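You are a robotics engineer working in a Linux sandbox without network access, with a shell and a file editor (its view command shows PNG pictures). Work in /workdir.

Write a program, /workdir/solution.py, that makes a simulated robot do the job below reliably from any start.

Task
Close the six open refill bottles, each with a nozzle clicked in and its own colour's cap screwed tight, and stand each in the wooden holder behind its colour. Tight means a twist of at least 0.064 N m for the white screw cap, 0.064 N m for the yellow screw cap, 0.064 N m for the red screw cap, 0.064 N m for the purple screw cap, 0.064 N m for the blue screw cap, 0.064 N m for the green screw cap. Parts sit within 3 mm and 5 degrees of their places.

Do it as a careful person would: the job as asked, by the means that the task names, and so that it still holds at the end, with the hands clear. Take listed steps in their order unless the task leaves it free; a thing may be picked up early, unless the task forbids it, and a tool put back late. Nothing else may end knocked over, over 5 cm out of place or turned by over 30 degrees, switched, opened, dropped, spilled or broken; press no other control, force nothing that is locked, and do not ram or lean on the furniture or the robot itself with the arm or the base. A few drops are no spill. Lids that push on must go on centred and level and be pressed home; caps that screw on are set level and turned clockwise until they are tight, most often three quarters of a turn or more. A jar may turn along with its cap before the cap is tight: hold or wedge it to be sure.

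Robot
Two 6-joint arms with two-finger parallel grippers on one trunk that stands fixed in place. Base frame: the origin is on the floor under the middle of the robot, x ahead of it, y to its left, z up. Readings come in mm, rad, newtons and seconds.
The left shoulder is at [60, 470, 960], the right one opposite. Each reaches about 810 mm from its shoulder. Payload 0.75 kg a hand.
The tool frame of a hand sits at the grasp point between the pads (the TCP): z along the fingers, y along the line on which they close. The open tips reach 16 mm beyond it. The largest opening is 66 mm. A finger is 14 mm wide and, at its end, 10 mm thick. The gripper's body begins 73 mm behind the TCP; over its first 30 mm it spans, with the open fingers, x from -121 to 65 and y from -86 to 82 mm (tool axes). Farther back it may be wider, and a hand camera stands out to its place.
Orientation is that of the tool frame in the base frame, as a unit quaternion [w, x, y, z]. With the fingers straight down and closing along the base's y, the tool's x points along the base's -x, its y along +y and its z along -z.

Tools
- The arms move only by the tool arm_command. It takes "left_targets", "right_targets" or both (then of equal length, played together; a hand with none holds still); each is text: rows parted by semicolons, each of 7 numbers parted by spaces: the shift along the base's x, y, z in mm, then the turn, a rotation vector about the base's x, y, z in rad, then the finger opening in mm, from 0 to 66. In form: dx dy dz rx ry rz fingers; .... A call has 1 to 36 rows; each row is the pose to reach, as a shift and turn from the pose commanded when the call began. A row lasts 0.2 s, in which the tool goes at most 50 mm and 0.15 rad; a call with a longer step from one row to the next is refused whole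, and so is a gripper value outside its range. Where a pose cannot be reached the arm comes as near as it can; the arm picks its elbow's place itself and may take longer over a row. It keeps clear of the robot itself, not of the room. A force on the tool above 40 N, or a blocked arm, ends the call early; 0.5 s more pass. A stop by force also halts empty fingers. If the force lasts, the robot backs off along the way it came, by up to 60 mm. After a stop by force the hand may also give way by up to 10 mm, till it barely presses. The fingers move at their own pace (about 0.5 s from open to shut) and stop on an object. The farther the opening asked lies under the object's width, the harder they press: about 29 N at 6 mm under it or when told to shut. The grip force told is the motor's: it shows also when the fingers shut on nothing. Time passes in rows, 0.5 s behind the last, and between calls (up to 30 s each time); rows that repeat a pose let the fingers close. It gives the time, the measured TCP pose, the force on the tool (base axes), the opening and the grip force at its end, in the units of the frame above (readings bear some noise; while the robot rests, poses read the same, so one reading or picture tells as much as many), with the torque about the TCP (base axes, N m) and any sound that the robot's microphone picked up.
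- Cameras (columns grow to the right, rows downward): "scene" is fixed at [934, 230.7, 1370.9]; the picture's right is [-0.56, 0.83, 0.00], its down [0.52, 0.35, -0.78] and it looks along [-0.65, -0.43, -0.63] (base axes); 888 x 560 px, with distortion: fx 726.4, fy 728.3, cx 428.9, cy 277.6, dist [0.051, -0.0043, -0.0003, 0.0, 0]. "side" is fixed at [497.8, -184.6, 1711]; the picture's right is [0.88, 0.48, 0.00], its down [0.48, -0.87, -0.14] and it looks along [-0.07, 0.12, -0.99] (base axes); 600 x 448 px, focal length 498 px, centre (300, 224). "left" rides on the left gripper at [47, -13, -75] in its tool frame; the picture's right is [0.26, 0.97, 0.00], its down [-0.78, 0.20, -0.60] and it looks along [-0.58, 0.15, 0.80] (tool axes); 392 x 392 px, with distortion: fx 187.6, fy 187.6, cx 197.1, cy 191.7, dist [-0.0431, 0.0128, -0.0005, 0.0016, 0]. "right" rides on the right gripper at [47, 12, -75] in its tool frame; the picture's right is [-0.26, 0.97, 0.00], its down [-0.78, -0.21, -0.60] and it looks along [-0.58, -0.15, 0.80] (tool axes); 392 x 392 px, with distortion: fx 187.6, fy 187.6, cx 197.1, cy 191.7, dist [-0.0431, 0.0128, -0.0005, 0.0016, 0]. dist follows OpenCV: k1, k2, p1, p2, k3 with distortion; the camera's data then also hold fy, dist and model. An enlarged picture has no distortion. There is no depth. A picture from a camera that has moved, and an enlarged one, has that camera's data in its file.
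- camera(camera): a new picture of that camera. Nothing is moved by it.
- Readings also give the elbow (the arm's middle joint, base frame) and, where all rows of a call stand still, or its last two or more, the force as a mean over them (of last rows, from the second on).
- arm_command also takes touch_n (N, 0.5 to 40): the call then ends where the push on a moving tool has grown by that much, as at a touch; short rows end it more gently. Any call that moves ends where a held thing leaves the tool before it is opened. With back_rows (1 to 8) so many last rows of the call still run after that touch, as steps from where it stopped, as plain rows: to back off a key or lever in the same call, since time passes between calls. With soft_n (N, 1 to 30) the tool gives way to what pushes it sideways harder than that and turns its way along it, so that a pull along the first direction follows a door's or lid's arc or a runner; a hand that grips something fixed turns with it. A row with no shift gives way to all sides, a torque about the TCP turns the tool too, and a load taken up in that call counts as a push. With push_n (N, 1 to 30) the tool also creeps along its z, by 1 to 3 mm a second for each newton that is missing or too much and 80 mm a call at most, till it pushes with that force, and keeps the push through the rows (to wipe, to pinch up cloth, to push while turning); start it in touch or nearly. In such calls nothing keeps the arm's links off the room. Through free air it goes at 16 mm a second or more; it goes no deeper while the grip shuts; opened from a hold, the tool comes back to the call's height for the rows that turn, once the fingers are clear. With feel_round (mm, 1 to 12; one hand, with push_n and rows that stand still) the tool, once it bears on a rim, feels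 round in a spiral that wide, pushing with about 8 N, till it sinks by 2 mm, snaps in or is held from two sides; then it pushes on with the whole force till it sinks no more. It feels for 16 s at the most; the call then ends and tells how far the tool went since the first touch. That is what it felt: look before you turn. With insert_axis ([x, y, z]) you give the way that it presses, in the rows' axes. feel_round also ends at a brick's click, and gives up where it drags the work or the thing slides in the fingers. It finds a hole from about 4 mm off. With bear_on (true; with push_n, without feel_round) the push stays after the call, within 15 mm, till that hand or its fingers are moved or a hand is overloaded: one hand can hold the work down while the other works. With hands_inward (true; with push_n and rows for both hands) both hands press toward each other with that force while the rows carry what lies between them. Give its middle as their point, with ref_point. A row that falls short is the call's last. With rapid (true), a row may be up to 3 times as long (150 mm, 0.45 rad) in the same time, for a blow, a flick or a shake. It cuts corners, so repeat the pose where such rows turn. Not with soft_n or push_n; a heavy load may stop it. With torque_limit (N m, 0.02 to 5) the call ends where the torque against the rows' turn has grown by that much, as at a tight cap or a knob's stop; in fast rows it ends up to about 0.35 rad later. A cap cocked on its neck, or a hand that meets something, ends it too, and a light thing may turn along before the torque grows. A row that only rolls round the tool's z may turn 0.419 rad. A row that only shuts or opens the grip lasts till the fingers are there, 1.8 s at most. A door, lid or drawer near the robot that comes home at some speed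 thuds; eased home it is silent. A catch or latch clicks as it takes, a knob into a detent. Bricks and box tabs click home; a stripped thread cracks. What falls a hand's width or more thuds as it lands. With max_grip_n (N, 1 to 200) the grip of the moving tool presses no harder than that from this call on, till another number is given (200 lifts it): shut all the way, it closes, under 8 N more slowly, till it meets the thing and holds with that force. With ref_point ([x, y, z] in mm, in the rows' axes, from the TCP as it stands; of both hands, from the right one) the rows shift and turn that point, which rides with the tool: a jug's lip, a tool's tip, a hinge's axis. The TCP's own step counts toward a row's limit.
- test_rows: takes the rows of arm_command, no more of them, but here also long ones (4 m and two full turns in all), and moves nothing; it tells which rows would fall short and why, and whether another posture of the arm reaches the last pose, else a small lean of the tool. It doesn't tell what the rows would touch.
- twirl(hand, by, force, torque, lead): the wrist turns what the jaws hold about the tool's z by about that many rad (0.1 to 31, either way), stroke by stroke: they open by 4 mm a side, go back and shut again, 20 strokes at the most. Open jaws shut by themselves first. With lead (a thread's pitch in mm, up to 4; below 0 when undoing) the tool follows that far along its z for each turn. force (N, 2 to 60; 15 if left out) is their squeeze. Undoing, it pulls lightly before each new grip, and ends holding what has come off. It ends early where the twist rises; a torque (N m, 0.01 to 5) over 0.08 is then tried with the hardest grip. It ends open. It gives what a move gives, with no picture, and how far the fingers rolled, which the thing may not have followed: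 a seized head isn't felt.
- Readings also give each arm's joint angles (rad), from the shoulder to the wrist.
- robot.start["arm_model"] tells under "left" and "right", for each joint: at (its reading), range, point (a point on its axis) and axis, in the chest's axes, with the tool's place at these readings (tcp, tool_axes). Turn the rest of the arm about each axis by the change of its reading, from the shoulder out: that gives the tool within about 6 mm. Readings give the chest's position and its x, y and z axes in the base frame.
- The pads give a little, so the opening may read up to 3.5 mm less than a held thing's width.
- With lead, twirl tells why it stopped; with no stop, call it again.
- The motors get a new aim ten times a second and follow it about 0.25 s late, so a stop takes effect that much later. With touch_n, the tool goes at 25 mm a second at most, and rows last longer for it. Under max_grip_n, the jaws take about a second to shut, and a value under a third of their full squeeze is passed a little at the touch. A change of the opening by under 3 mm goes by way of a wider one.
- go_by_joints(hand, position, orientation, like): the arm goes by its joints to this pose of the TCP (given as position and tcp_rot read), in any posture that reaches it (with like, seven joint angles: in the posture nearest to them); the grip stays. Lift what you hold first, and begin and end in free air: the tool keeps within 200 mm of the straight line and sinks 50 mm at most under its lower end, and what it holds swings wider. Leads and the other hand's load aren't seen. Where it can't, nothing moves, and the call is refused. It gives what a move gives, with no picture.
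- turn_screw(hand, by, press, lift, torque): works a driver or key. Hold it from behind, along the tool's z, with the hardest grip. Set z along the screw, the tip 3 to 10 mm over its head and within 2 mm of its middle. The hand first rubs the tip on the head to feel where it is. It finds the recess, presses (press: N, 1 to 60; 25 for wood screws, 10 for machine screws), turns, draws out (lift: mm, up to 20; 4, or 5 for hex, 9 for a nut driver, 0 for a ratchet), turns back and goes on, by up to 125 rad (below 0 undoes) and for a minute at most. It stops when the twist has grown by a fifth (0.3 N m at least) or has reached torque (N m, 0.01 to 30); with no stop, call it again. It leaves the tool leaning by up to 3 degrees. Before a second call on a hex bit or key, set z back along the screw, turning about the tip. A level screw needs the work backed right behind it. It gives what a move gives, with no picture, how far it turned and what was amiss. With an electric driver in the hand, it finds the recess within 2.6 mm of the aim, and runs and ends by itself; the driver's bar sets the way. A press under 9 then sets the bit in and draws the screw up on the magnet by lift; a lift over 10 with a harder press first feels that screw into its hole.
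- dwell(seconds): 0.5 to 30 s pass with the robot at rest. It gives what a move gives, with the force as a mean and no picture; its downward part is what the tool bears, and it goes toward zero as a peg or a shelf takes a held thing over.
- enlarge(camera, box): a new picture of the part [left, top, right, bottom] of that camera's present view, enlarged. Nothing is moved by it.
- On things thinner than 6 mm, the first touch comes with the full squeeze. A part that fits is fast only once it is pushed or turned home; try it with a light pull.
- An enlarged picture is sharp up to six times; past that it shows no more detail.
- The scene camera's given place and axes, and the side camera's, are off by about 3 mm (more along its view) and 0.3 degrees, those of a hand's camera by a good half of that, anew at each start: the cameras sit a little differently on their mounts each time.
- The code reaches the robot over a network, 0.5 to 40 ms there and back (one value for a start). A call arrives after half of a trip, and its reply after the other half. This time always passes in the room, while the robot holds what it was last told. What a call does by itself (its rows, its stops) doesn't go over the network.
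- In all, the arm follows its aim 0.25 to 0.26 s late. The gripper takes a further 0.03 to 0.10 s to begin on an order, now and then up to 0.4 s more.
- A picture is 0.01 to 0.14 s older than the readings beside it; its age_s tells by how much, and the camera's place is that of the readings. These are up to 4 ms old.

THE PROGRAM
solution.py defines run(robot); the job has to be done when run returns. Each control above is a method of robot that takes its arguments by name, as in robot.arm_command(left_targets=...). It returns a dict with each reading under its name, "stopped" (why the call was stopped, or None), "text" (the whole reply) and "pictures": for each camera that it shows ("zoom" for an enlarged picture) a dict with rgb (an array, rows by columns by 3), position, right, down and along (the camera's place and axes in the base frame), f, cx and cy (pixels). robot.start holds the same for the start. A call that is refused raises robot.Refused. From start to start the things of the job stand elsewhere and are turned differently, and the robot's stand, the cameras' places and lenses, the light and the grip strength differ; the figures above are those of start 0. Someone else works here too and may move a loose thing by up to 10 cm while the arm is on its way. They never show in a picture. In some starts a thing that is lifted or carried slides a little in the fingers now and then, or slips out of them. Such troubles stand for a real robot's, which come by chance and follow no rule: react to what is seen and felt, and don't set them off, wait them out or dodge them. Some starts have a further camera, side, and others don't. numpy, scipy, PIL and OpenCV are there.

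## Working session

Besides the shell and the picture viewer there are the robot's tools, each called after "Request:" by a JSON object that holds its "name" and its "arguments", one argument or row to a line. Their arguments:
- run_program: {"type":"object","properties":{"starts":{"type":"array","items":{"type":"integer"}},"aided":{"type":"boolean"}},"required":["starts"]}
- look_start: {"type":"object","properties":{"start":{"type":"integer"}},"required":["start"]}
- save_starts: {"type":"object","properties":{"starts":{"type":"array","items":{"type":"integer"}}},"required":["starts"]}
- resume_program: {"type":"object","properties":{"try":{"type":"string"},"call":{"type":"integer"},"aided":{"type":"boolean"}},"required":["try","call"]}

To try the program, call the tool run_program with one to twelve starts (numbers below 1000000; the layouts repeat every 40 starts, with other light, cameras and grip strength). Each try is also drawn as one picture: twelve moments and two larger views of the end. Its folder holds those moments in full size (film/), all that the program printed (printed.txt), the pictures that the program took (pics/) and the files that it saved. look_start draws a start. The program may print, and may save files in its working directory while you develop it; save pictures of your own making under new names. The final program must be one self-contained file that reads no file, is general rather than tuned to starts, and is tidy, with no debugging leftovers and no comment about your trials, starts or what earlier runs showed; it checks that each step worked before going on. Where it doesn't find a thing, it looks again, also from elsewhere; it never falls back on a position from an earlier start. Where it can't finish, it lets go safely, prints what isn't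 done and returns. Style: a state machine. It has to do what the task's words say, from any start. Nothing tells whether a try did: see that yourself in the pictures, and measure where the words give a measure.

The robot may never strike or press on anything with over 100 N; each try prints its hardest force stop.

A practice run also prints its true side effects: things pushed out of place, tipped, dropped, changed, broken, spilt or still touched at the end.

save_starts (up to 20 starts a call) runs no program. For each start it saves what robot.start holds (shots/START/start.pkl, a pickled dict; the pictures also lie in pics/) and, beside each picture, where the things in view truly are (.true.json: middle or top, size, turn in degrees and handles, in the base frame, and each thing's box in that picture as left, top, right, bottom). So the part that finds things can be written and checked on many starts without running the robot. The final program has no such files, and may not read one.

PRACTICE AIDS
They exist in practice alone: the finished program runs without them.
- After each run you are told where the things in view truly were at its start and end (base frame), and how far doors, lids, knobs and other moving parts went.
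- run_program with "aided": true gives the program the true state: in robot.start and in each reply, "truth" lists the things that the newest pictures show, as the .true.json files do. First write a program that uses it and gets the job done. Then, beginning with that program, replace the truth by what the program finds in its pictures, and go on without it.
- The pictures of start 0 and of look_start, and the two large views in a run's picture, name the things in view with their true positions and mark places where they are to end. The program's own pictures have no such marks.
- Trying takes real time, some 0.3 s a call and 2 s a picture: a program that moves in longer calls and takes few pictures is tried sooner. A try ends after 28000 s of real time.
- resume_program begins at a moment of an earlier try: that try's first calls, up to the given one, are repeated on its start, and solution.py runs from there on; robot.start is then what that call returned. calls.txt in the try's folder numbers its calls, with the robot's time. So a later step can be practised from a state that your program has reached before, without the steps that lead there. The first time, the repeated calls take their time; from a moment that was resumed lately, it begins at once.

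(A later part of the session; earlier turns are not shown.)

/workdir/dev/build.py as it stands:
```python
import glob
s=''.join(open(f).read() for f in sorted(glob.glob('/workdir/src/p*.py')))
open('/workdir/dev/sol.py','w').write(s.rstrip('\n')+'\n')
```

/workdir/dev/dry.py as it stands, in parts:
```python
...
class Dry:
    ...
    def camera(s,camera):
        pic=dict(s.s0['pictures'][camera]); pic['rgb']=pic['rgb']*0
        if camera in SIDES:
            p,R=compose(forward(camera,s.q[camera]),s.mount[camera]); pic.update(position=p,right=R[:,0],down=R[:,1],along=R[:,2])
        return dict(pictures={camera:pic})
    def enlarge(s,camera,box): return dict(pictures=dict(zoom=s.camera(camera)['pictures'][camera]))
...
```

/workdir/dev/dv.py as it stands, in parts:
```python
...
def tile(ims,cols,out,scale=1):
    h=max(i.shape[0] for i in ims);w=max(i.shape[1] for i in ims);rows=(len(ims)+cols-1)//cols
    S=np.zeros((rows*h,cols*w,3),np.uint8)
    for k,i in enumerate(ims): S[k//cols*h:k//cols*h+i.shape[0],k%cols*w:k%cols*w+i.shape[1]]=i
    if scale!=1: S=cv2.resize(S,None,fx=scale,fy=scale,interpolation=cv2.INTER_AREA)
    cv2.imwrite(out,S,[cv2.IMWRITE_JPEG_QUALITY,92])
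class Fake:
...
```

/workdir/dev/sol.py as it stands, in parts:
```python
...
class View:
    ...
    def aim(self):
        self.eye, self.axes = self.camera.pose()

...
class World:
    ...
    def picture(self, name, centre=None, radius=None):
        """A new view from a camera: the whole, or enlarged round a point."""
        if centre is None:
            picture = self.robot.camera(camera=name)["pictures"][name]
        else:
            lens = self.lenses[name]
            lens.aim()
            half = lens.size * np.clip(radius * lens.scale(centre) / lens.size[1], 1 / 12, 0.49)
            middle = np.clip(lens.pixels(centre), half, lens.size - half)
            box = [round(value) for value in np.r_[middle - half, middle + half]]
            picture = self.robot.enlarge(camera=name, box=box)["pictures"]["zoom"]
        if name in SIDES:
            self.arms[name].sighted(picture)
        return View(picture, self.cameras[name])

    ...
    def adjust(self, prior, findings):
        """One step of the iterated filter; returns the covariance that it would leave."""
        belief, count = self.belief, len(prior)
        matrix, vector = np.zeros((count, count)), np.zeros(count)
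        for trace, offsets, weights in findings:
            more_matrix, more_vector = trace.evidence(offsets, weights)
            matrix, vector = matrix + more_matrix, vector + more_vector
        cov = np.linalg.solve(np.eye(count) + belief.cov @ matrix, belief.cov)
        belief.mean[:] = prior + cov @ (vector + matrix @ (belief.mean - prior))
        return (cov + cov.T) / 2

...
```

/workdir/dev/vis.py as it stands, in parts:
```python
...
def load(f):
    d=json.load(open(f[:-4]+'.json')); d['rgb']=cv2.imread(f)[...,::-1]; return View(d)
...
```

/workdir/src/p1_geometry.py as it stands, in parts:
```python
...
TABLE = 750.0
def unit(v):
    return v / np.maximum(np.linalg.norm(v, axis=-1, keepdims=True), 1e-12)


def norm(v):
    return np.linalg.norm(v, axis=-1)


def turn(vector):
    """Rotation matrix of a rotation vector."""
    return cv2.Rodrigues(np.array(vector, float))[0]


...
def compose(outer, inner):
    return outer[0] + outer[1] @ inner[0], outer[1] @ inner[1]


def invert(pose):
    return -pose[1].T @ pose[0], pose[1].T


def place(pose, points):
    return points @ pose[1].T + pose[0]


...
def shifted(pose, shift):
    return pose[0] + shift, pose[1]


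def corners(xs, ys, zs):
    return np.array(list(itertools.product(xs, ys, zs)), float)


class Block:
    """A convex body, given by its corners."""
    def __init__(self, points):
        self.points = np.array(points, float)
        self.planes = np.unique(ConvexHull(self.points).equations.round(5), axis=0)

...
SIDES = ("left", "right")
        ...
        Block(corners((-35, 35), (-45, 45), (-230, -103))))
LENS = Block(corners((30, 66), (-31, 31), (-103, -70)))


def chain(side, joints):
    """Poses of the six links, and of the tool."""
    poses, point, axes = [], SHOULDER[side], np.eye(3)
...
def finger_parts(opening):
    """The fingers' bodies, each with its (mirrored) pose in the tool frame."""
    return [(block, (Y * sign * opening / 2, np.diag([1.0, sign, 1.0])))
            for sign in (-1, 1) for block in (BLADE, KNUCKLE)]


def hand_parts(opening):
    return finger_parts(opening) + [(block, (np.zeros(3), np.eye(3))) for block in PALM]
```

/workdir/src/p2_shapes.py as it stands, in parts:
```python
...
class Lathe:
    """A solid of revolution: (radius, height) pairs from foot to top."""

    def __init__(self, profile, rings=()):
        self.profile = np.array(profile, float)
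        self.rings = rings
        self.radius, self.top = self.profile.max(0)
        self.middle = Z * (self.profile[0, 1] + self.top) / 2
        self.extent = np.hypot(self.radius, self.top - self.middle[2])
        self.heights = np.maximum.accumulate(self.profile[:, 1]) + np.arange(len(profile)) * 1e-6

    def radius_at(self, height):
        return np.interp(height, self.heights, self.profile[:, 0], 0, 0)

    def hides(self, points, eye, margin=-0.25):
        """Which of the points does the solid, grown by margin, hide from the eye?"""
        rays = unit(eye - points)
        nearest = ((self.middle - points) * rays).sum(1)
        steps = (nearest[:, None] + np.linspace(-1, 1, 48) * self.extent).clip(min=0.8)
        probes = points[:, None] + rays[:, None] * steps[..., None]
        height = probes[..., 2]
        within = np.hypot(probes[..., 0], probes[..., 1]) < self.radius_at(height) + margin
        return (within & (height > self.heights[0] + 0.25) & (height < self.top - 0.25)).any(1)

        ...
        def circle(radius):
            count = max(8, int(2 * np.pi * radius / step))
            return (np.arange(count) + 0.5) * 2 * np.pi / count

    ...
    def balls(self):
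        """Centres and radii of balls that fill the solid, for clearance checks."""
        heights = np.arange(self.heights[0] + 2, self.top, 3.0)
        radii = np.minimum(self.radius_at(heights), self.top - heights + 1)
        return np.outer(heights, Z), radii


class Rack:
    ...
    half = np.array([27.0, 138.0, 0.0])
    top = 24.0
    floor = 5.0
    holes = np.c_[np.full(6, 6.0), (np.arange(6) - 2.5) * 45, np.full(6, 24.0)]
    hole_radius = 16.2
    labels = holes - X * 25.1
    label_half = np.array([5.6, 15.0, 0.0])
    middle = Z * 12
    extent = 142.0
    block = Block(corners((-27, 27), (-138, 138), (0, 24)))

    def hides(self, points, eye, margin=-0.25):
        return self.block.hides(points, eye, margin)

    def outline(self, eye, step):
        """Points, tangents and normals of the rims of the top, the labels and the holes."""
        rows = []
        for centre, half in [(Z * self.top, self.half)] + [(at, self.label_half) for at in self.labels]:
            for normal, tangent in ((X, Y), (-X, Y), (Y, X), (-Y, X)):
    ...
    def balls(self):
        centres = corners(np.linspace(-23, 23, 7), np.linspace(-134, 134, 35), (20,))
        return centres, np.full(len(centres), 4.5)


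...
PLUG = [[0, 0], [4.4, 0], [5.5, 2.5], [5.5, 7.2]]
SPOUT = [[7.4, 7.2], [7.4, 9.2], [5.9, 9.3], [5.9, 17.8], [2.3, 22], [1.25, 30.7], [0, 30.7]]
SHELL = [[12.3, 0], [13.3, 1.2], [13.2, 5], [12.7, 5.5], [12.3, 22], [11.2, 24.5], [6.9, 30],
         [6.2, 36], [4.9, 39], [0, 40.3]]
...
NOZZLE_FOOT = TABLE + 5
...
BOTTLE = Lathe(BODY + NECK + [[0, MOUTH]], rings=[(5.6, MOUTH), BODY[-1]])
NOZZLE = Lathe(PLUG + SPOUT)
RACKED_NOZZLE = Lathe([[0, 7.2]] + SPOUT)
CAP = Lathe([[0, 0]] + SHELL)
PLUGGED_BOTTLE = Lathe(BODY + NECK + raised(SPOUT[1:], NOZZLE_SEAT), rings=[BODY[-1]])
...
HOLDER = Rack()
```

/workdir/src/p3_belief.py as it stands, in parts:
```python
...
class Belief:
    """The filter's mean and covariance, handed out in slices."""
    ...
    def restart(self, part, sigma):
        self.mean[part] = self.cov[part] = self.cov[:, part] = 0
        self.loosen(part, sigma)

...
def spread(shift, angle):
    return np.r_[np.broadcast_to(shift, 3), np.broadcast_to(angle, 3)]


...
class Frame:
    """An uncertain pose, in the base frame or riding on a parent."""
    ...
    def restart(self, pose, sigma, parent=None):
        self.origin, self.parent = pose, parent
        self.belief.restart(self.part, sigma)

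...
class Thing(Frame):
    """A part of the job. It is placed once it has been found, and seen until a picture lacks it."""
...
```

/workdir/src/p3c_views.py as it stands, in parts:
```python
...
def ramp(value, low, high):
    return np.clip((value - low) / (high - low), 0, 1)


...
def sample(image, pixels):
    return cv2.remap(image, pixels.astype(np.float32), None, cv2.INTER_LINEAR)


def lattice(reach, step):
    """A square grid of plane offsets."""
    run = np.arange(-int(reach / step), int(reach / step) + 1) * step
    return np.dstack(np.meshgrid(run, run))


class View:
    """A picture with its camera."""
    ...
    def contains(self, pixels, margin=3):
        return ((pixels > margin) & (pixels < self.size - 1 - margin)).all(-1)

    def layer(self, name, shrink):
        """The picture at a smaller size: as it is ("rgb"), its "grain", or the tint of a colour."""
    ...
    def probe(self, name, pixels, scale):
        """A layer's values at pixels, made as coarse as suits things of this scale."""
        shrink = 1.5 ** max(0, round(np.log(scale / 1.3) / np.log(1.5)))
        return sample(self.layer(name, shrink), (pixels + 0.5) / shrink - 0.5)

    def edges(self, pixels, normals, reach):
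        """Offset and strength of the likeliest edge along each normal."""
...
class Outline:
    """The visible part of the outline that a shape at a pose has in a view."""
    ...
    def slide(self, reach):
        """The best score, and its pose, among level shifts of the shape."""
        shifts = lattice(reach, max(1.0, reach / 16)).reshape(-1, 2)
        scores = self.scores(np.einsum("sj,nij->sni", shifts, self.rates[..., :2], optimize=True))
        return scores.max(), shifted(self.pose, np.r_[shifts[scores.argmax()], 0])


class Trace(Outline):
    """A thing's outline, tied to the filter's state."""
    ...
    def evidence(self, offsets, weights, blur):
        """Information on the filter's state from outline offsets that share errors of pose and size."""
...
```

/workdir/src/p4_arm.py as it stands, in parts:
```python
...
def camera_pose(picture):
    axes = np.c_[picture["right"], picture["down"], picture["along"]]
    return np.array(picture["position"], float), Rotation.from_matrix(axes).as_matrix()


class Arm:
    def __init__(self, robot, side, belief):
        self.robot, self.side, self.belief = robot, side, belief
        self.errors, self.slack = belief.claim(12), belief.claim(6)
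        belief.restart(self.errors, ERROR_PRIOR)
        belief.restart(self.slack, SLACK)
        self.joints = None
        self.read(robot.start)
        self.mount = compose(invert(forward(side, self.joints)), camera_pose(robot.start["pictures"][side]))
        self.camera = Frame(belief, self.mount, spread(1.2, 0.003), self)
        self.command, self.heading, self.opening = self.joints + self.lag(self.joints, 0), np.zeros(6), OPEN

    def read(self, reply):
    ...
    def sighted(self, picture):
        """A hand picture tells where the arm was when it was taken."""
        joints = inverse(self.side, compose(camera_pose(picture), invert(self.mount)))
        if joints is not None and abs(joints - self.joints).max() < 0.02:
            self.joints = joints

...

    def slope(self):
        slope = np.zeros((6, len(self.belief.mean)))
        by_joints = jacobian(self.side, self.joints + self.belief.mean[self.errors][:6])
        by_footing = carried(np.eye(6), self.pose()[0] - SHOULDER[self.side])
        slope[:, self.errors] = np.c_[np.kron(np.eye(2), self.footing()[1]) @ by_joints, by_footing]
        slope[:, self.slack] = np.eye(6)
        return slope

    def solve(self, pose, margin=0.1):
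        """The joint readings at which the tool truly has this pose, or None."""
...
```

```bash
cd /workdir; python3 - <<'E'
s=open('src/p2_shapes.py').read()
s=s.replace('''    """A solid of revolution: (radius, height) pairs from foot to top."""

    def __init__(self, profile, rings=()):
        self.profile = np.array(profile, float)
        self.rings = rings
''','''    """A solid of revolution: (radius, height) pairs from foot to top.

    Rings are further edges seen from above, tinted is the share of the outline that
    shows the thing's colour, and slant is how far its top dips when it lies.
    """

    def __init__(self, profile, rings=(), tinted=0.3, slant=0.0):
        self.profile = np.array(profile, float)
        self.rings, self.tinted, self.slant = rings, tinted, slant
''')
s=s.replace('''    def hides(self, points, eye, margin=-0.25):
        """Which of the points does the solid''','''    def lying(self, heading):
        """The pose in which it lies on the table, with its middle over the origin."""
        axes = turn(Z * heading) @ turn(Y * (np.pi / 2 + self.slant))
        height = (self.profile @ [np.cos(self.slant), np.sin(self.slant)]).max()
        return Z * (TABLE + height) - axes @ self.middle * [1, 1, 0], axes

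    def hides(self, points, eye, margin=-0.25):
        """Which of the points does the solid''')
s=s.replace('''    extent = 142.0
''','''    extent = 142.0
    tinted = 1.0
''')
s=s.replace("NOZZLE = Lathe(PLUG + SPOUT)","NOZZLE = Lathe(PLUG + SPOUT, tinted=0.6, slant=0.14)")
s=s.replace("RACKED_NOZZLE = Lathe([[0, 7.2]] + SPOUT)","RACKED_NOZZLE = Lathe([[0, 7.2]] + SPOUT, tinted=0.6)")
s=s.replace("CAP = Lathe([[0, 0]] + SHELL)","CAP = Lathe([[0, 0]] + SHELL, tinted=0.7, slant=0.05)")
open('src/p2_shapes.py','w').write(s)
E
cat > src/p5_sight.py <<'E'
# ---------------------------------------------------------------------------
# The world as the program knows it, and how pictures keep that up to date.
# ---------------------------------------------------------------------------

class World:
    def __init__(self, robot):
        self.robot, self.belief = robot, Belief()
        self.arms = {side: Arm(robot, side, self.belief) for side in SIDES}
        self.cameras = {side: arm.camera for side, arm in self.arms.items()}
        self.lenses = {}
        for name, picture in robot.start["pictures"].items():
            if name not in SIDES:
                self.cameras[name] = Frame(self.belief, camera_pose(picture), spread(3.5, 0.005))
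            self.lenses[name] = View(picture, self.cameras[name])
        self.fixed = [name for name in self.cameras if name not in SIDES]
        self.holder = Thing(self.belief, "holder", None, HOLDER)
        self.bottles = {colour: Thing(self.belief, "bottle", colour, BOTTLE) for colour in COLOURS}
        self.caps = {colour: Thing(self.belief, "cap", colour, CAP) for colour in COLOURS}
        nozzles = [Thing(self.belief, "nozzle", "white", RACKED_NOZZLE) for _ in COLOURS]
        self.things = [self.holder, *self.bottles.values(), *self.caps.values(), *nozzles]

    def placed(self):
        return [thing for thing in self.things if thing.placed]

    def picture(self, name, centre=None, radius=None):
        """A new view from a camera: the whole, or enlarged round a point."""
        if centre is None:
            picture = self.robot.camera(camera=name)["pictures"][name]
        else:
            lens = self.lenses[name]
            lens.aim()
            half = lens.size * np.clip(radius * lens.scale(centre) / lens.size[1], 1 / 12, 0.49)
            middle = np.clip(lens.pixels(centre), half, lens.size - half)
            box = [round(value) for value in np.r_[middle - half, middle + half]]
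            picture = self.robot.enlarge(camera=name, box=box)["pictures"]["zoom"]
        if name in SIDES:
            self.arms[name].sighted(picture)
        return View(picture, self.cameras[name])

    def screens(self, view, middle, extent, but=None):
        """Whatever may stand between a camera and a body."""
        ray, found = unit(middle - view.eye), []
        for other in self.things:
            if other.seen and other is not but:
                if norm(np.cross(other.middle() - view.eye, ray)) < 1.3 * (other.shape.extent + extent):
                    found.append((other.shape, other.pose(), -0.25 if other is self.holder else 0.5))
        found.append((BASE, (np.zeros(3), np.eye(3)), 5.0))
        for arm in self.arms.values():
            own = arm.camera is view.camera
            for block, at in arm.bodies(fingers_only=own):
                if norm(np.cross(place(at, block.middle) - view.eye, ray)) < 1.3 * (block.extent + extent):
                    found.append((block, at, 1.0 if own else 3.0))
        return found

    def traces(self, view, things):
        view.aim()
        found = []
        for thing in things:
            middle, extent = thing.middle(), thing.shape.extent
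            ahead = (middle - view.eye) @ view.axes[:, 2] > 0.5 * norm(middle - view.eye)
            if ahead and view.contains(view.pixels(middle), -extent * view.scale(middle)):
                trace = Trace(view, thing, self.screens(view, middle, extent, thing))
                if len(trace.points) >= 8 and trace.share > 0.15:
                    found.append(trace)
        return found

    def adjust(self, prior, findings, blur=0.15):
        """One step of the iterated filter; returns the covariance that it would leave."""
        belief, count = self.belief, len(prior)
        matrix, vector = np.zeros((count, count)), np.zeros(count)
        for trace, offsets, weights in findings:
            more_matrix, more_vector = trace.evidence(offsets, weights, blur)
            matrix, vector = matrix + more_matrix, vector + more_vector
        cov = np.linalg.solve(np.eye(count) + belief.cov @ matrix, belief.cov)
        belief.mean[:] = prior + cov @ (vector + matrix @ (belief.mean - prior))
        return (cov + cov.T) / 2

    def observe(self, view, things=None):
        """Fit the things' outlines to a view; returns each trace with how well it fits."""
        prior, cov = self.belief.mean.copy(), self.belief.cov
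        things = things or self.placed()
        traces = self.traces(view, things)
        firm = [trace for trace in traces if trace.thing.seen]
        if len(firm) > 2 and np.median([trace.doubt(cov) for trace in firm]) > 4:
            cov = self.adjust(prior, common_leads(firm, cov), blur=2.0)
            traces = self.traces(view, things)
        for _ in range(2):
            if any(trace.doubt(cov) > 1.2 * trace.coarse for trace in traces):
                leads = [lead for trace in traces for lead in own_lead(trace, cov)]
                cov = self.adjust(prior, leads, blur=0.8)
                traces = self.traces(view, things)
        fits = {}
        for reach in (4, 3, 3, 2, 2):
            view.aim()
            findings = []
            for trace in traces:
                reach_here = reach * trace.coarse
                offsets, strength = view.edges(trace.pixels(), trace.normals, reach_here)
                weights = np.minimum(strength / 40, 1) / (1 + (offsets / (0.3 * reach_here)) ** 2)
                fits[trace] = np.mean((abs(offsets) < 0.9 * trace.coarse) & (strength > 12))
                if reach == 2:
                    fits[trace] *= ramp(trace.scores((trace.pixels() - trace.spots)[None])[0], 0.1, 0.25)
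                if reach > 2 or fits[trace] > GOOD_FIT:
                    findings.append((trace, offsets, weights / trace.coarse ** 2))
            cov = self.adjust(prior, findings)
        self.belief.cov = cov
        view.aim()
        return fits


GOOD_FIT = 0.45


def lead(trace, shift, score):
    """A coarse finding: the outline as a whole lies this many pixels off."""
    count = len(trace.points)
    return [(trace, trace.normals @ shift, np.full(count, 4 * score / count / trace.coarse ** 2))] * (score > 0.25)


def own_lead(trace, cov):
    """Seek an outline as far from its place as the doubt allows."""
    doubt = max(trace.doubt(cov), trace.coarse)
    shifts = lattice(3.5 * doubt, max(trace.coarse, doubt / 6)).reshape(-1, 2)
    scores = trace.scores(shifts[:, None])
    best = np.argmax(scores - 0.012 * (norm(shifts) / doubt) ** 2)
    return lead(trace, shifts[best], float(scores[best]))


def common_leads(traces, cov):
    """Seek many outlines that are all off by about the same shift."""
    reach = 3.5 * np.median([trace.doubt(cov) for trace in traces])
    grid = lattice(reach, max(1.5, reach / 40))
    shifts, slack = grid.reshape(-1, 2), len(grid) // 12 * 2 + 3
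    maps = [trace.scores(shifts[:, None]).clip(min=0).reshape(grid.shape[:2]) for trace in traces]
    votes = sum(cv2.dilate(scores ** 2, np.ones((slack, slack))) * (0.3 if trace.colour == "white" else 1)
                for trace, scores in zip(traces, maps))
    near = abs(shifts - shifts[cv2.GaussianBlur(votes, (0, 0), 1).argmax()]).max(1) < reach * slack / len(grid)
    leads = []
    for trace, scores in zip(traces, maps):
        best = np.argmax(scores.ravel() * near)
        leads += lead(trace, shifts[best], float(scores.ravel()[best]))
    return leads


E
cat > src/p6_find.py <<'E'
# ---------------------------------------------------------------------------
# Finding things whose place is not known.
# ---------------------------------------------------------------------------

BENCH = np.dstack(np.meshgrid(np.arange(200, 800, 2.0), np.arange(-520, 520, 2.0), indexing="ij"))


def bench_points(height):
    return np.dstack([BENCH, np.full(BENCH.shape[:2], float(height))])


def peaks(scores, spacing, least, most):
    """Indices of the highest local maxima of a map."""
    scores = scores.astype(np.float32)
    found = np.argwhere((scores >= cv2.dilate(scores, np.ones((spacing, spacing)))) & (scores > least))
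    return sorted(map(tuple, found), key=lambda index: -scores[index])[:most]


def find_holder(world, view):
    """Score and pose of the likeliest row of six round holes."""
    points = bench_points(TABLE + HOLDER.top)
    pixels = view.pixels(points)
    inside = view.contains(pixels)
    if not inside.any():
        return 0, None
    scale = view.scale(points[inside].mean(0))
    field = view.probe("grain", pixels, scale)
    along_x, along_y = np.gradient(pixels, axis=(0, 1))
    radius, rings = HOLDER.hole_radius / 2, 0
    for angle in np.linspace(0, 2 * np.pi, 24, endpoint=False):
        u, v = unit(along_y * np.cos(angle) - along_x * np.sin(angle)).transpose(2, 0, 1)
        match = (field[..., 0] * (v * v - u * u) - field[..., 1] * 2 * u * v) * inside
        rings = rings + moved(match, radius * np.cos(angle), radius * np.sin(angle)) / 24
    rings, found = cv2.dilate(rings, np.ones((2, 2))), []
    for yaw in np.arange(-np.pi / 2, np.pi / 2, 0.025):
        row = sum(moved(rings, -run * np.sin(yaw) / 2, run * np.cos(yaw) / 2) for run in HOLDER.holes[:, 1])
        found.append((row.max(), yaw, points.reshape(-1, 3)[row.argmax()] - Z * HOLDER.top))
    _, yaw, middle = max(found, key=lambda entry: entry[0])
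    poses = [(middle - turn(Z * angle) @ X * HOLDER.holes[0, 0], turn(Z * angle))
             for half in (0, np.pi) for angle in yaw + half + np.linspace(-0.03, 0.03, 5)]
    screens = world.screens(view, middle, HOLDER.extent, world.holder)
    outlines = [Outline(view, HOLDER, None, pose, screens, 4.0) for pose in poses]
    return max([outline.slide(5) for outline in outlines if outline.share > 0.5],
               key=lambda entry: entry[0], default=(0, None))


def moved(image, rows, columns):
    """The image as seen from this far down and to the right."""
    shift = np.array([[1, 0, -columns], [0, 1, -rows]], float)
    return cv2.warpAffine(image.astype(np.float32), shift, image.shape[::-1])


def taken(world, view):
    """A mask of the pixels that belong to things already seen."""
    mask = np.zeros(view.size[::-1], np.float32)
    for thing in world.things:
        if thing.seen and (thing.middle() - view.eye) @ view.axes[:, 2] > 30:
            centres, radii = thing.shape.balls()
            for pixel, radius in zip(view.pixels(place(thing.pose(), centres)), radii * view.scale(thing.middle())):
                cv2.circle(mask, (round(pixel[0]), round(pixel[1])), round(radius), 1, -1)
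    return mask


def stances(thing, lying):
    """The shapes and poses, over the origin, that a loose thing may have."""
    shape = NOZZLE if thing.kind == "nozzle" else thing.shape
    if lying:
        return [(shape, shape.lying(heading)) for heading in np.linspace(0, 2 * np.pi, 24, endpoint=False)]
    upright = [(shape, (Z * TABLE, np.eye(3)))]
    return upright + [(RACKED_NOZZLE, (Z * NOZZLE_FOOT, np.eye(3)))] * (thing.kind == "nozzle")


def candidates(view, thing, lying, allowed, mask):
    """Scores, shapes and poses at which a thing may be, round the patches of its colour."""
    options = stances(thing, lying)
    shape, pose = options[-1]
    points = bench_points(place(pose, shape.middle)[2])
    pixels = view.pixels(points)
    allowed = allowed & view.contains(pixels)
    if not allowed.any():
        return []
    patches = view.probe(thing.colour, pixels, view.scale(points[allowed].mean(0))) * (1 - sample(mask, pixels))
    patches = cv2.GaussianBlur(patches, (0, 0), shape.radius / 5) * allowed
    found = []
    for index in peaks(patches, 7, 0.2, 30 if thing.colour == "white" else 8):
        trials = []
        for shape, pose in options:
            outline = Outline(view, shape, thing.colour, shifted(pose, np.r_[BENCH[index], 0]))
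            if outline.share > 0.5:
                trials.append((*outline.slide(0.7 * shape.extent), shape))
        for score, pose, shape in sorted(trials, key=lambda trial: -trial[0])[:2]:
            outline = Outline(view, shape, thing.colour, pose)
            if score > 0.15 and outline.share > 0.5:
                found.append((*outline.slide(4), shape))
    return found


def overlaps(shape, pose, other):
    centres, radii = shape.balls()
    other_centres, other_radii = other.shape.balls()
    distances = norm(place(pose, centres)[:, None] - place(other.pose(), other_centres))
    return (distances - radii[:, None] - other_radii).min() < -2


def find_parts(world, view, missing, allowed, lying=False):
    """Look for missing bottles, caps and nozzles; returns those that were found."""
    mask, offers, found = taken(world, view), [], []
    for kind, colour in {(thing.kind, thing.colour) for thing in missing}:
        alike = [thing for thing in missing if (thing.kind, thing.colour) == (kind, colour)]
        offers += [(*offer, alike) for offer in candidates(view, alike[0], lying, allowed, mask)]
    for _, pose, shape, alike in sorted(offers, key=lambda offer: -offer[0]):
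        if not alike or any(other.seen and overlaps(shape, pose, other) for other in world.things):
            continue
        screens = world.screens(view, place(pose, shape.middle), shape.extent)
        outline = Outline(view, shape, alike[0].colour, pose, screens)
        inner = outline.spots - outline.normals * 2 * outline.scale
        if outline.share < 0.5 or outline.score() < 0.38 or sample(mask, inner[None]).mean() > 0.5:
            continue
        thing = min(alike, key=lambda other: norm(other.pose()[0] - pose[0]))
        alike.remove(thing)
        thing.restart(pose, spread([8, 8, 4], 0.15) if lying else spread([8, 8, 0.3], 0))
        thing.shape, thing.placed, thing.seen, thing.quality = shape, True, True, outline.score()
        found.append(thing)
        mask = taken(world, view)
    return found


E
python3 - <<'E'
s=open('/workdir/src/p1_geometry.py').read()
s=s.replace('''        self.planes = np.unique(''','''        self.middle = self.points.mean(0)
        self.extent = norm(self.points - self.middle).max()
        self.planes = np.unique(''')
s=s.replace('''LENS = Block(corners((30, 66), (-31, 31), (-103, -70)))
''','''LENS = Block(corners((30, 66), (-31, 31), (-103, -70)))
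UPPER_ARM = Block(corners((-35, 75), (-45, 45), (-40, 330)))
FOREARM = Block(corners((-30, 30), (-45, 45), (-30, 330)))
BASE = Block(corners((-300, 182), (-620, 620), (765, 835)))
''')
open('/workdir/src/p1_geometry.py','w').write(s)
s=open('/workdir/src/p4_arm.py').read()
s=s.replace('''    def slope(self):
''','''    def bodies(self, fingers_only=False):
        """The arm's blocks with their poses."""
        tool = self.pose()
        parts = finger_parts(self.width) if fingers_only else hand_parts(self.width)
        links = chain(self.side, self.joints)
        limbs = [] if fingers_only else [(UPPER_ARM, links[1]), (FOREARM, links[2])]
        return [(block, compose(tool, at)) for block, at in parts] + limbs

    def slope(self):
''')
open('/workdir/src/p4_arm.py','w').write(s)
E
python3 dev/build.py; cd dev; cat > t2.py <<'E'
from dv import *
L=pickle.load(open('layouts.pkl','rb'))
def errs(W,n):
    out=[]
    for t in W.placed():
        c=[np.array(x['centre']) for x in L[n] if t.kind in x['name'] and (t.kind in('nozzle','holder') or t.colour in x['name'])]
        if c: out.append((t,min(norm(t.middle()[:2]-x[:2]) for x in c)))
    return out
if __name__=='__main__':
  cam=sys.argv[1]; ims=[]
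  for n in eval(sys.argv[2]):
    s=pickle.load(open(f'/workdir/shots/{n}/start.pkl','rb')); W=World(Fake(s)); v=W.lenses[cam]; t0=time.time()
    sc,pose=find_holder(W,v); t1=time.time()
    if pose is None: print(n,'no holder'); continue
    H=W.holder; H.restart(pose,spread([8,8,0],[0,0,.02])); H.placed=H.seen=True
    rel=place(invert(pose),bench_points(TABLE)); allowed=(abs(rel[...,1])<420)&(rel[...,0]>-260)&(rel[...,0]<150)
    F=find_parts(W,v,W.things[1:],allowed); t2=time.time()
    fits=W.observe(v); t3=time.time()
    E=errs(W,n); yaw=np.degrees(np.arctan2(H.pose()[1][1,0],H.pose()[1][0,0]))-90-[x['yaw'] for x in L[n] if 'holder' in x['name']][0]
    bad=[f'{t}:{e:.0f}/{getattr(t,"quality",0):.2f}' for t,e in E if e>13]
    print(n,'H %.2f %.0fmm %.1f'%(sc,E[0][1],yaw),'t %.1f %.1f %.1f'%(t1-t0,t2-t1,t3-t2),'miss',[str(t) for t in W.things if not t.placed],'bad',bad,'q %.2f %.2f'%(min(t.quality for t in F),np.median([t.quality for t in F])),'fit %.2f %.2f'%(min(fits.values()),np.median(list(fits.values()))))
E
python3 t2.py scene "range(40)"
```

```text
0 H 0.83 4mm -0.1 t 1.1 2.6 0.8 miss ['purple bottle', 'nozzle', 'nozzle', 'nozzle', 'nozzle', 'nozzle', 'nozzle'] bad ['white bottle:106/0.66'] q 0.44 0.64 fit 0.67 0.82
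1 H 0.83 2mm -0.1 t 0.9 2.5 0.7 miss ['blue bottle', 'purple bottle', 'nozzle', 'nozzle', 'nozzle', 'nozzle', 'nozzle', 'nozzle'] bad ['white bottle:47/0.71'] q 0.47 0.68 fit 0.71 0.87
2 H 0.62 8mm -0.2 t 0.9 2.8 0.3 miss ['purple bottle', 'white bottle', 'red cap', 'yellow cap', 'green cap', 'purple cap', 'white cap', 'nozzle', 'nozzle', 'nozzle', 'nozzle', 'nozzle', 'nozzle'] bad [] q 0.47 0.61 fit 0.64 0.76
3 H 0.79 1mm -0.1 t 0.8 2.8 0.4 miss ['purple bottle', 'white bottle', 'white cap', 'nozzle', 'nozzle', 'nozzle', 'nozzle', 'nozzle', 'nozzle'] bad [] q 0.44 0.64 fit 0.74 0.82
4 H 0.83 5mm -0.1 t 0.8 2.4 1.0 miss ['nozzle', 'nozzle', 'nozzle', 'nozzle', 'nozzle', 'nozzle'] bad [] q 0.51 0.70 fit 0.74 0.86
5 H 0.80 4mm -0.2 t 0.8 2.9 0.8 miss ['nozzle', 'nozzle', 'nozzle', 'nozzle', 'nozzle', 'nozzle'] bad [] q 0.50 0.65 fit 0.70 0.90
6 H 0.81 3mm 0.4 t 0.9 3.1 0.6 miss ['purple bottle', 'red cap', 'white cap', 'nozzle', 'nozzle', 'nozzle', 'nozzle', 'nozzle', 'nozzle'] bad ['white bottle:108/0.69'] q 0.63 0.69 fit 0.69 0.89
7 H 0.82 3mm -0.1 t 0.9 2.5 0.7 miss ['purple bottle', 'nozzle', 'nozzle', 'nozzle', 'nozzle', 'nozzle', 'nozzle'] bad ['white bottle:115/0.74'] q 0.55 0.72 fit 0.74 0.87
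8 H 0.83 4mm 0.1 t 0.9 2.8 0.7 miss ['white cap', 'nozzle', 'nozzle', 'nozzle', 'nozzle', 'nozzle', 'nozzle'] bad [] q 0.52 0.67 fit 0.74 0.86
9 H 0.81 5mm -0.0 t 0.8 3.1 0.5 miss ['white cap', 'nozzle', 'nozzle', 'nozzle', 'nozzle', 'nozzle', 'nozzle'] bad [] q 0.38 0.60 fit 0.67 0.83
10 H 0.81 8mm -0.4 t 0.8 2.7 0.5 miss ['purple bottle', 'white cap', 'nozzle', 'nozzle', 'nozzle', 'nozzle', 'nozzle', 'nozzle'] bad ['white bottle:170/0.60'] q 0.58 0.64 fit 0.74 0.82
11 H 0.81 6mm -0.0 t 0.8 2.4 0.5 miss ['green bottle', 'nozzle', 'nozzle', 'nozzle', 'nozzle', 'nozzle', 'nozzle'] bad ['white bottle:63/0.71'] q 0.40 0.71 fit 0.73 0.84
12 H 0.76 8mm -0.5 t 0.9 2.7 0.5 miss ['purple bottle', 'white cap', 'nozzle', 'nozzle', 'nozzle', 'nozzle', 'nozzle', 'nozzle'] bad ['white bottle:200/0.62'] q 0.62 0.64 fit 0.62 0.89
13 H 0.84 3mm -0.1 t 0.8 2.3 0.6 miss ['red bottle', 'nozzle', 'nozzle', 'nozzle', 'nozzle', 'nozzle', 'nozzle'] bad ['white bottle:104/0.73'] q 0.38 0.67 fit 0.76 0.86
14 H 0.80 3mm 0.4 t 0.8 2.5 0.6 miss ['blue bottle', 'nozzle', 'nozzle', 'nozzle', 'nozzle', 'nozzle', 'nozzle'] bad ['white bottle:95/0.70', 'white cap:172/0.45'] q 0.45 0.65 fit 0.23 0.86
15 H 0.83 3mm -0.1 t 0.8 2.8 0.6 miss ['purple bottle', 'nozzle', 'nozzle', 'nozzle', 'nozzle', 'nozzle', 'nozzle'] bad ['yellow bottle:261/0.48', 'white bottle:182/0.65', 'white cap:143/0.43'] q 0.43 0.65 fit 0.40 0.82
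16 H 0.80 3mm 0.1 t 0.8 3.0 0.4 miss ['blue bottle', 'purple bottle', 'white cap', 'nozzle', 'nozzle', 'nozzle', 'nozzle', 'nozzle', 'nozzle'] bad ['white bottle:64/0.62'] q 0.48 0.63 fit 0.64 0.83
17 H 0.78 8mm -0.2 t 0.9 2.5 0.7 miss ['blue bottle', 'nozzle', 'nozzle', 'nozzle', 'nozzle', 'nozzle', 'nozzle'] bad ['white bottle:71/0.73', 'white cap:142/0.53'] q 0.44 0.69 fit 0.18 0.89
18 H 0.81 2mm 0.0 t 0.8 3.2 0.5 miss ['purple bottle', 'white bottle', 'white cap', 'nozzle', 'nozzle', 'nozzle', 'nozzle', 'nozzle', 'nozzle'] bad [] q 0.41 0.64 fit 0.73 0.84
19 H 0.81 9mm 0.3 t 0.8 3.0 0.4 miss ['purple bottle', 'white bottle', 'white cap', 'nozzle', 'nozzle', 'nozzle', 'nozzle', 'nozzle', 'nozzle'] bad [] q 0.42 0.68 fit 0.74 0.84
20 H 0.80 3mm -0.6 t 0.9 2.9 0.6 miss ['yellow bottle', 'purple bottle', 'nozzle', 'nozzle', 'nozzle', 'nozzle', 'nozzle', 'nozzle'] bad ['white bottle:190/0.77'] q 0.63 0.70 fit 0.71 0.88
21 H 0.73 4mm 0.1 t 0.8 3.3 0.4 miss ['green bottle', 'purple bottle', 'white bottle', 'white cap', 'nozzle', 'nozzle', 'nozzle', 'nozzle', 'nozzle', 'nozzle'] bad [] q 0.52 0.61 fit 0.69 0.83
22 H 0.78 6mm -0.4 t 0.8 3.1 0.5 miss ['green bottle', 'purple bottle', 'white bottle', 'white cap', 'nozzle', 'nozzle', 'nozzle', 'nozzle', 'nozzle', 'nozzle'] bad [] q 0.45 0.59 fit 0.76 0.86
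23 H 0.77 3mm -0.4 t 0.8 3.0 0.4 miss ['yellow bottle', 'purple bottle', 'white bottle', 'red cap', 'blue cap', 'white cap', 'nozzle', 'nozzle', 'nozzle', 'nozzle', 'nozzle', 'nozzle'] bad [] q 0.44 0.68 fit 0.67 0.86
24 H 0.82 3mm -0.4 t 0.8 2.4 0.6 miss ['red bottle', 'nozzle', 'nozzle', 'nozzle', 'nozzle', 'nozzle', 'nozzle'] bad ['white bottle:99/0.70', 'white cap:243/0.45'] q 0.41 0.67 fit 0.51 0.84
25 H 0.79 4mm -0.5 t 0.8 3.1 0.5 miss ['purple bottle', 'white bottle', 'white cap', 'nozzle', 'nozzle', 'nozzle', 'nozzle', 'nozzle', 'nozzle'] bad [] q 0.42 0.66 fit 0.71 0.81
26 H 0.68 2mm -0.3 t 0.8 3.2 0.5 miss ['red bottle', 'white bottle', 'purple cap', 'white cap', 'nozzle', 'nozzle', 'nozzle', 'nozzle', 'nozzle', 'nozzle'] bad [] q 0.62 0.66 fit 0.73 0.85
27 H 0.80 0mm 0.3 t 0.8 3.1 0.6 miss ['white bottle', 'white cap', 'nozzle', 'nozzle', 'nozzle', 'nozzle', 'nozzle', 'nozzle'] bad [] q 0.54 0.66 fit 0.67 0.88
28 H 0.82 3mm -0.2 t 0.8 2.7 0.6 miss ['purple bottle', 'white cap', 'nozzle', 'nozzle', 'nozzle', 'nozzle', 'nozzle', 'nozzle'] bad ['white bottle:153/0.67'] q 0.56 0.68 fit 0.72 0.82
29 H 0.80 5mm -0.2 t 0.9 2.6 0.6 miss ['blue bottle', 'purple bottle', 'purple cap', 'nozzle', 'nozzle', 'nozzle', 'nozzle', 'nozzle', 'nozzle'] bad ['white bottle:61/0.70', 'white cap:292/0.51'] q 0.51 0.65 fit 0.60 0.83
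30 H 0.82 5mm -0.1 t 0.9 2.8 0.6 miss ['blue bottle', 'purple bottle', 'nozzle', 'nozzle', 'nozzle', 'nozzle', 'nozzle', 'nozzle'] bad ['white bottle:53/0.64', 'white cap:214/0.43'] q 0.43 0.63 fit 0.42 0.90
31 H 0.80 9mm -0.5 t 0.8 3.1 0.4 miss ['purple bottle', 'white bottle', 'white cap', 'nozzle', 'nozzle', 'nozzle', 'nozzle', 'nozzle', 'nozzle'] bad [] q 0.45 0.62 fit 0.69 0.82
32 H 0.78 3mm -0.1 t 0.8 2.9 0.5 miss ['white bottle', 'white cap', 'nozzle', 'nozzle', 'nozzle', 'nozzle', 'nozzle', 'nozzle'] bad ['yellow bottle:287/0.61', 'purple bottle:290/0.41', 'yellow cap:297/0.39'] q 0.39 0.62 fit 0.29 0.78
33 H 0.82 4mm -0.3 t 0.8 2.8 0.7 miss ['nozzle', 'nozzle', 'nozzle', 'nozzle', 'nozzle', 'nozzle'] bad [] q 0.48 0.69 fit 0.71 0.88
34 H 0.83 1mm -0.2 t 0.8 2.9 0.8 miss ['blue bottle', 'nozzle', 'nozzle', 'nozzle', 'nozzle'] bad ['white bottle:115/0.68', 'nozzle:149/0.38'] q 0.38 0.66 fit 0.53 0.84
35 H 0.78 3mm 0.2 t 0.8 3.1 0.7 miss ['yellow bottle', 'nozzle', 'nozzle', 'nozzle', 'nozzle', 'nozzle', 'nozzle'] bad ['white bottle:246/0.75'] q 0.49 0.64 fit 0.57 0.83
36 H 0.73 4mm 0.2 t 0.9 3.3 0.6 miss ['white bottle', 'white cap', 'nozzle', 'nozzle', 'nozzle', 'nozzle', 'nozzle'] bad ['nozzle:275/0.39'] q 0.39 0.69 fit 0.50 0.81
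37 H 0.67 10mm 0.3 t 0.9 3.7 0.5 miss ['white bottle', 'yellow cap', 'white cap', 'nozzle', 'nozzle', 'nozzle', 'nozzle', 'nozzle', 'nozzle'] bad [] q 0.43 0.61 fit 0.69 0.85
38 H 0.78 5mm -0.1 t 0.9 3.4 0.5 miss ['purple bottle', 'white bottle', 'white cap', 'nozzle', 'nozzle', 'nozzle', 'nozzle', 'nozzle', 'nozzle'] bad [] q 0.59 0.65 fit 0.66 0.86
39 H 0.80 4mm -0.0 t 0.8 2.8 0.7 miss ['white bottle', 'white cap', 'nozzle', 'nozzle', 'nozzle', 'nozzle', 'nozzle', 'nozzle'] bad [] q 0.53 0.65 fit 0.65 0.85
```

```bash
cd /workdir/dev; cat > t3.py <<'E'
from dv import *
L=pickle.load(open('layouts.pkl','rb')); ims=[]
for n in eval(sys.argv[2]):
    s=pickle.load(open(f'/workdir/shots/{n}/start.pkl','rb')); W=World(Fake(s)); v=W.lenses[sys.argv[1]]
    P=v.pixels(np.array([t['centre'] for t in L[n]])); lo=np.maximum(P.min(0)-40,0).astype(int); hi=(P.max(0)+40).astype(int); w=np.s_[lo[1]:hi[1],lo[0]:hi[0]]
    ims+=[v.rgb[w][...,::-1],np.uint8(255*np.dstack([v.layer('white',1)]*3)*[1,1,1]+255*np.dstack([v.layer('yellow',1)]*3)*[0,1,1]*(1-v.layer('white',1)[...,None]))[w]]
tile(ims,4,'../view/a.jpg',1.2)
E
python3 t3.py scene "(0,2,22,28,32,39)"
```

```text
(no output)
```

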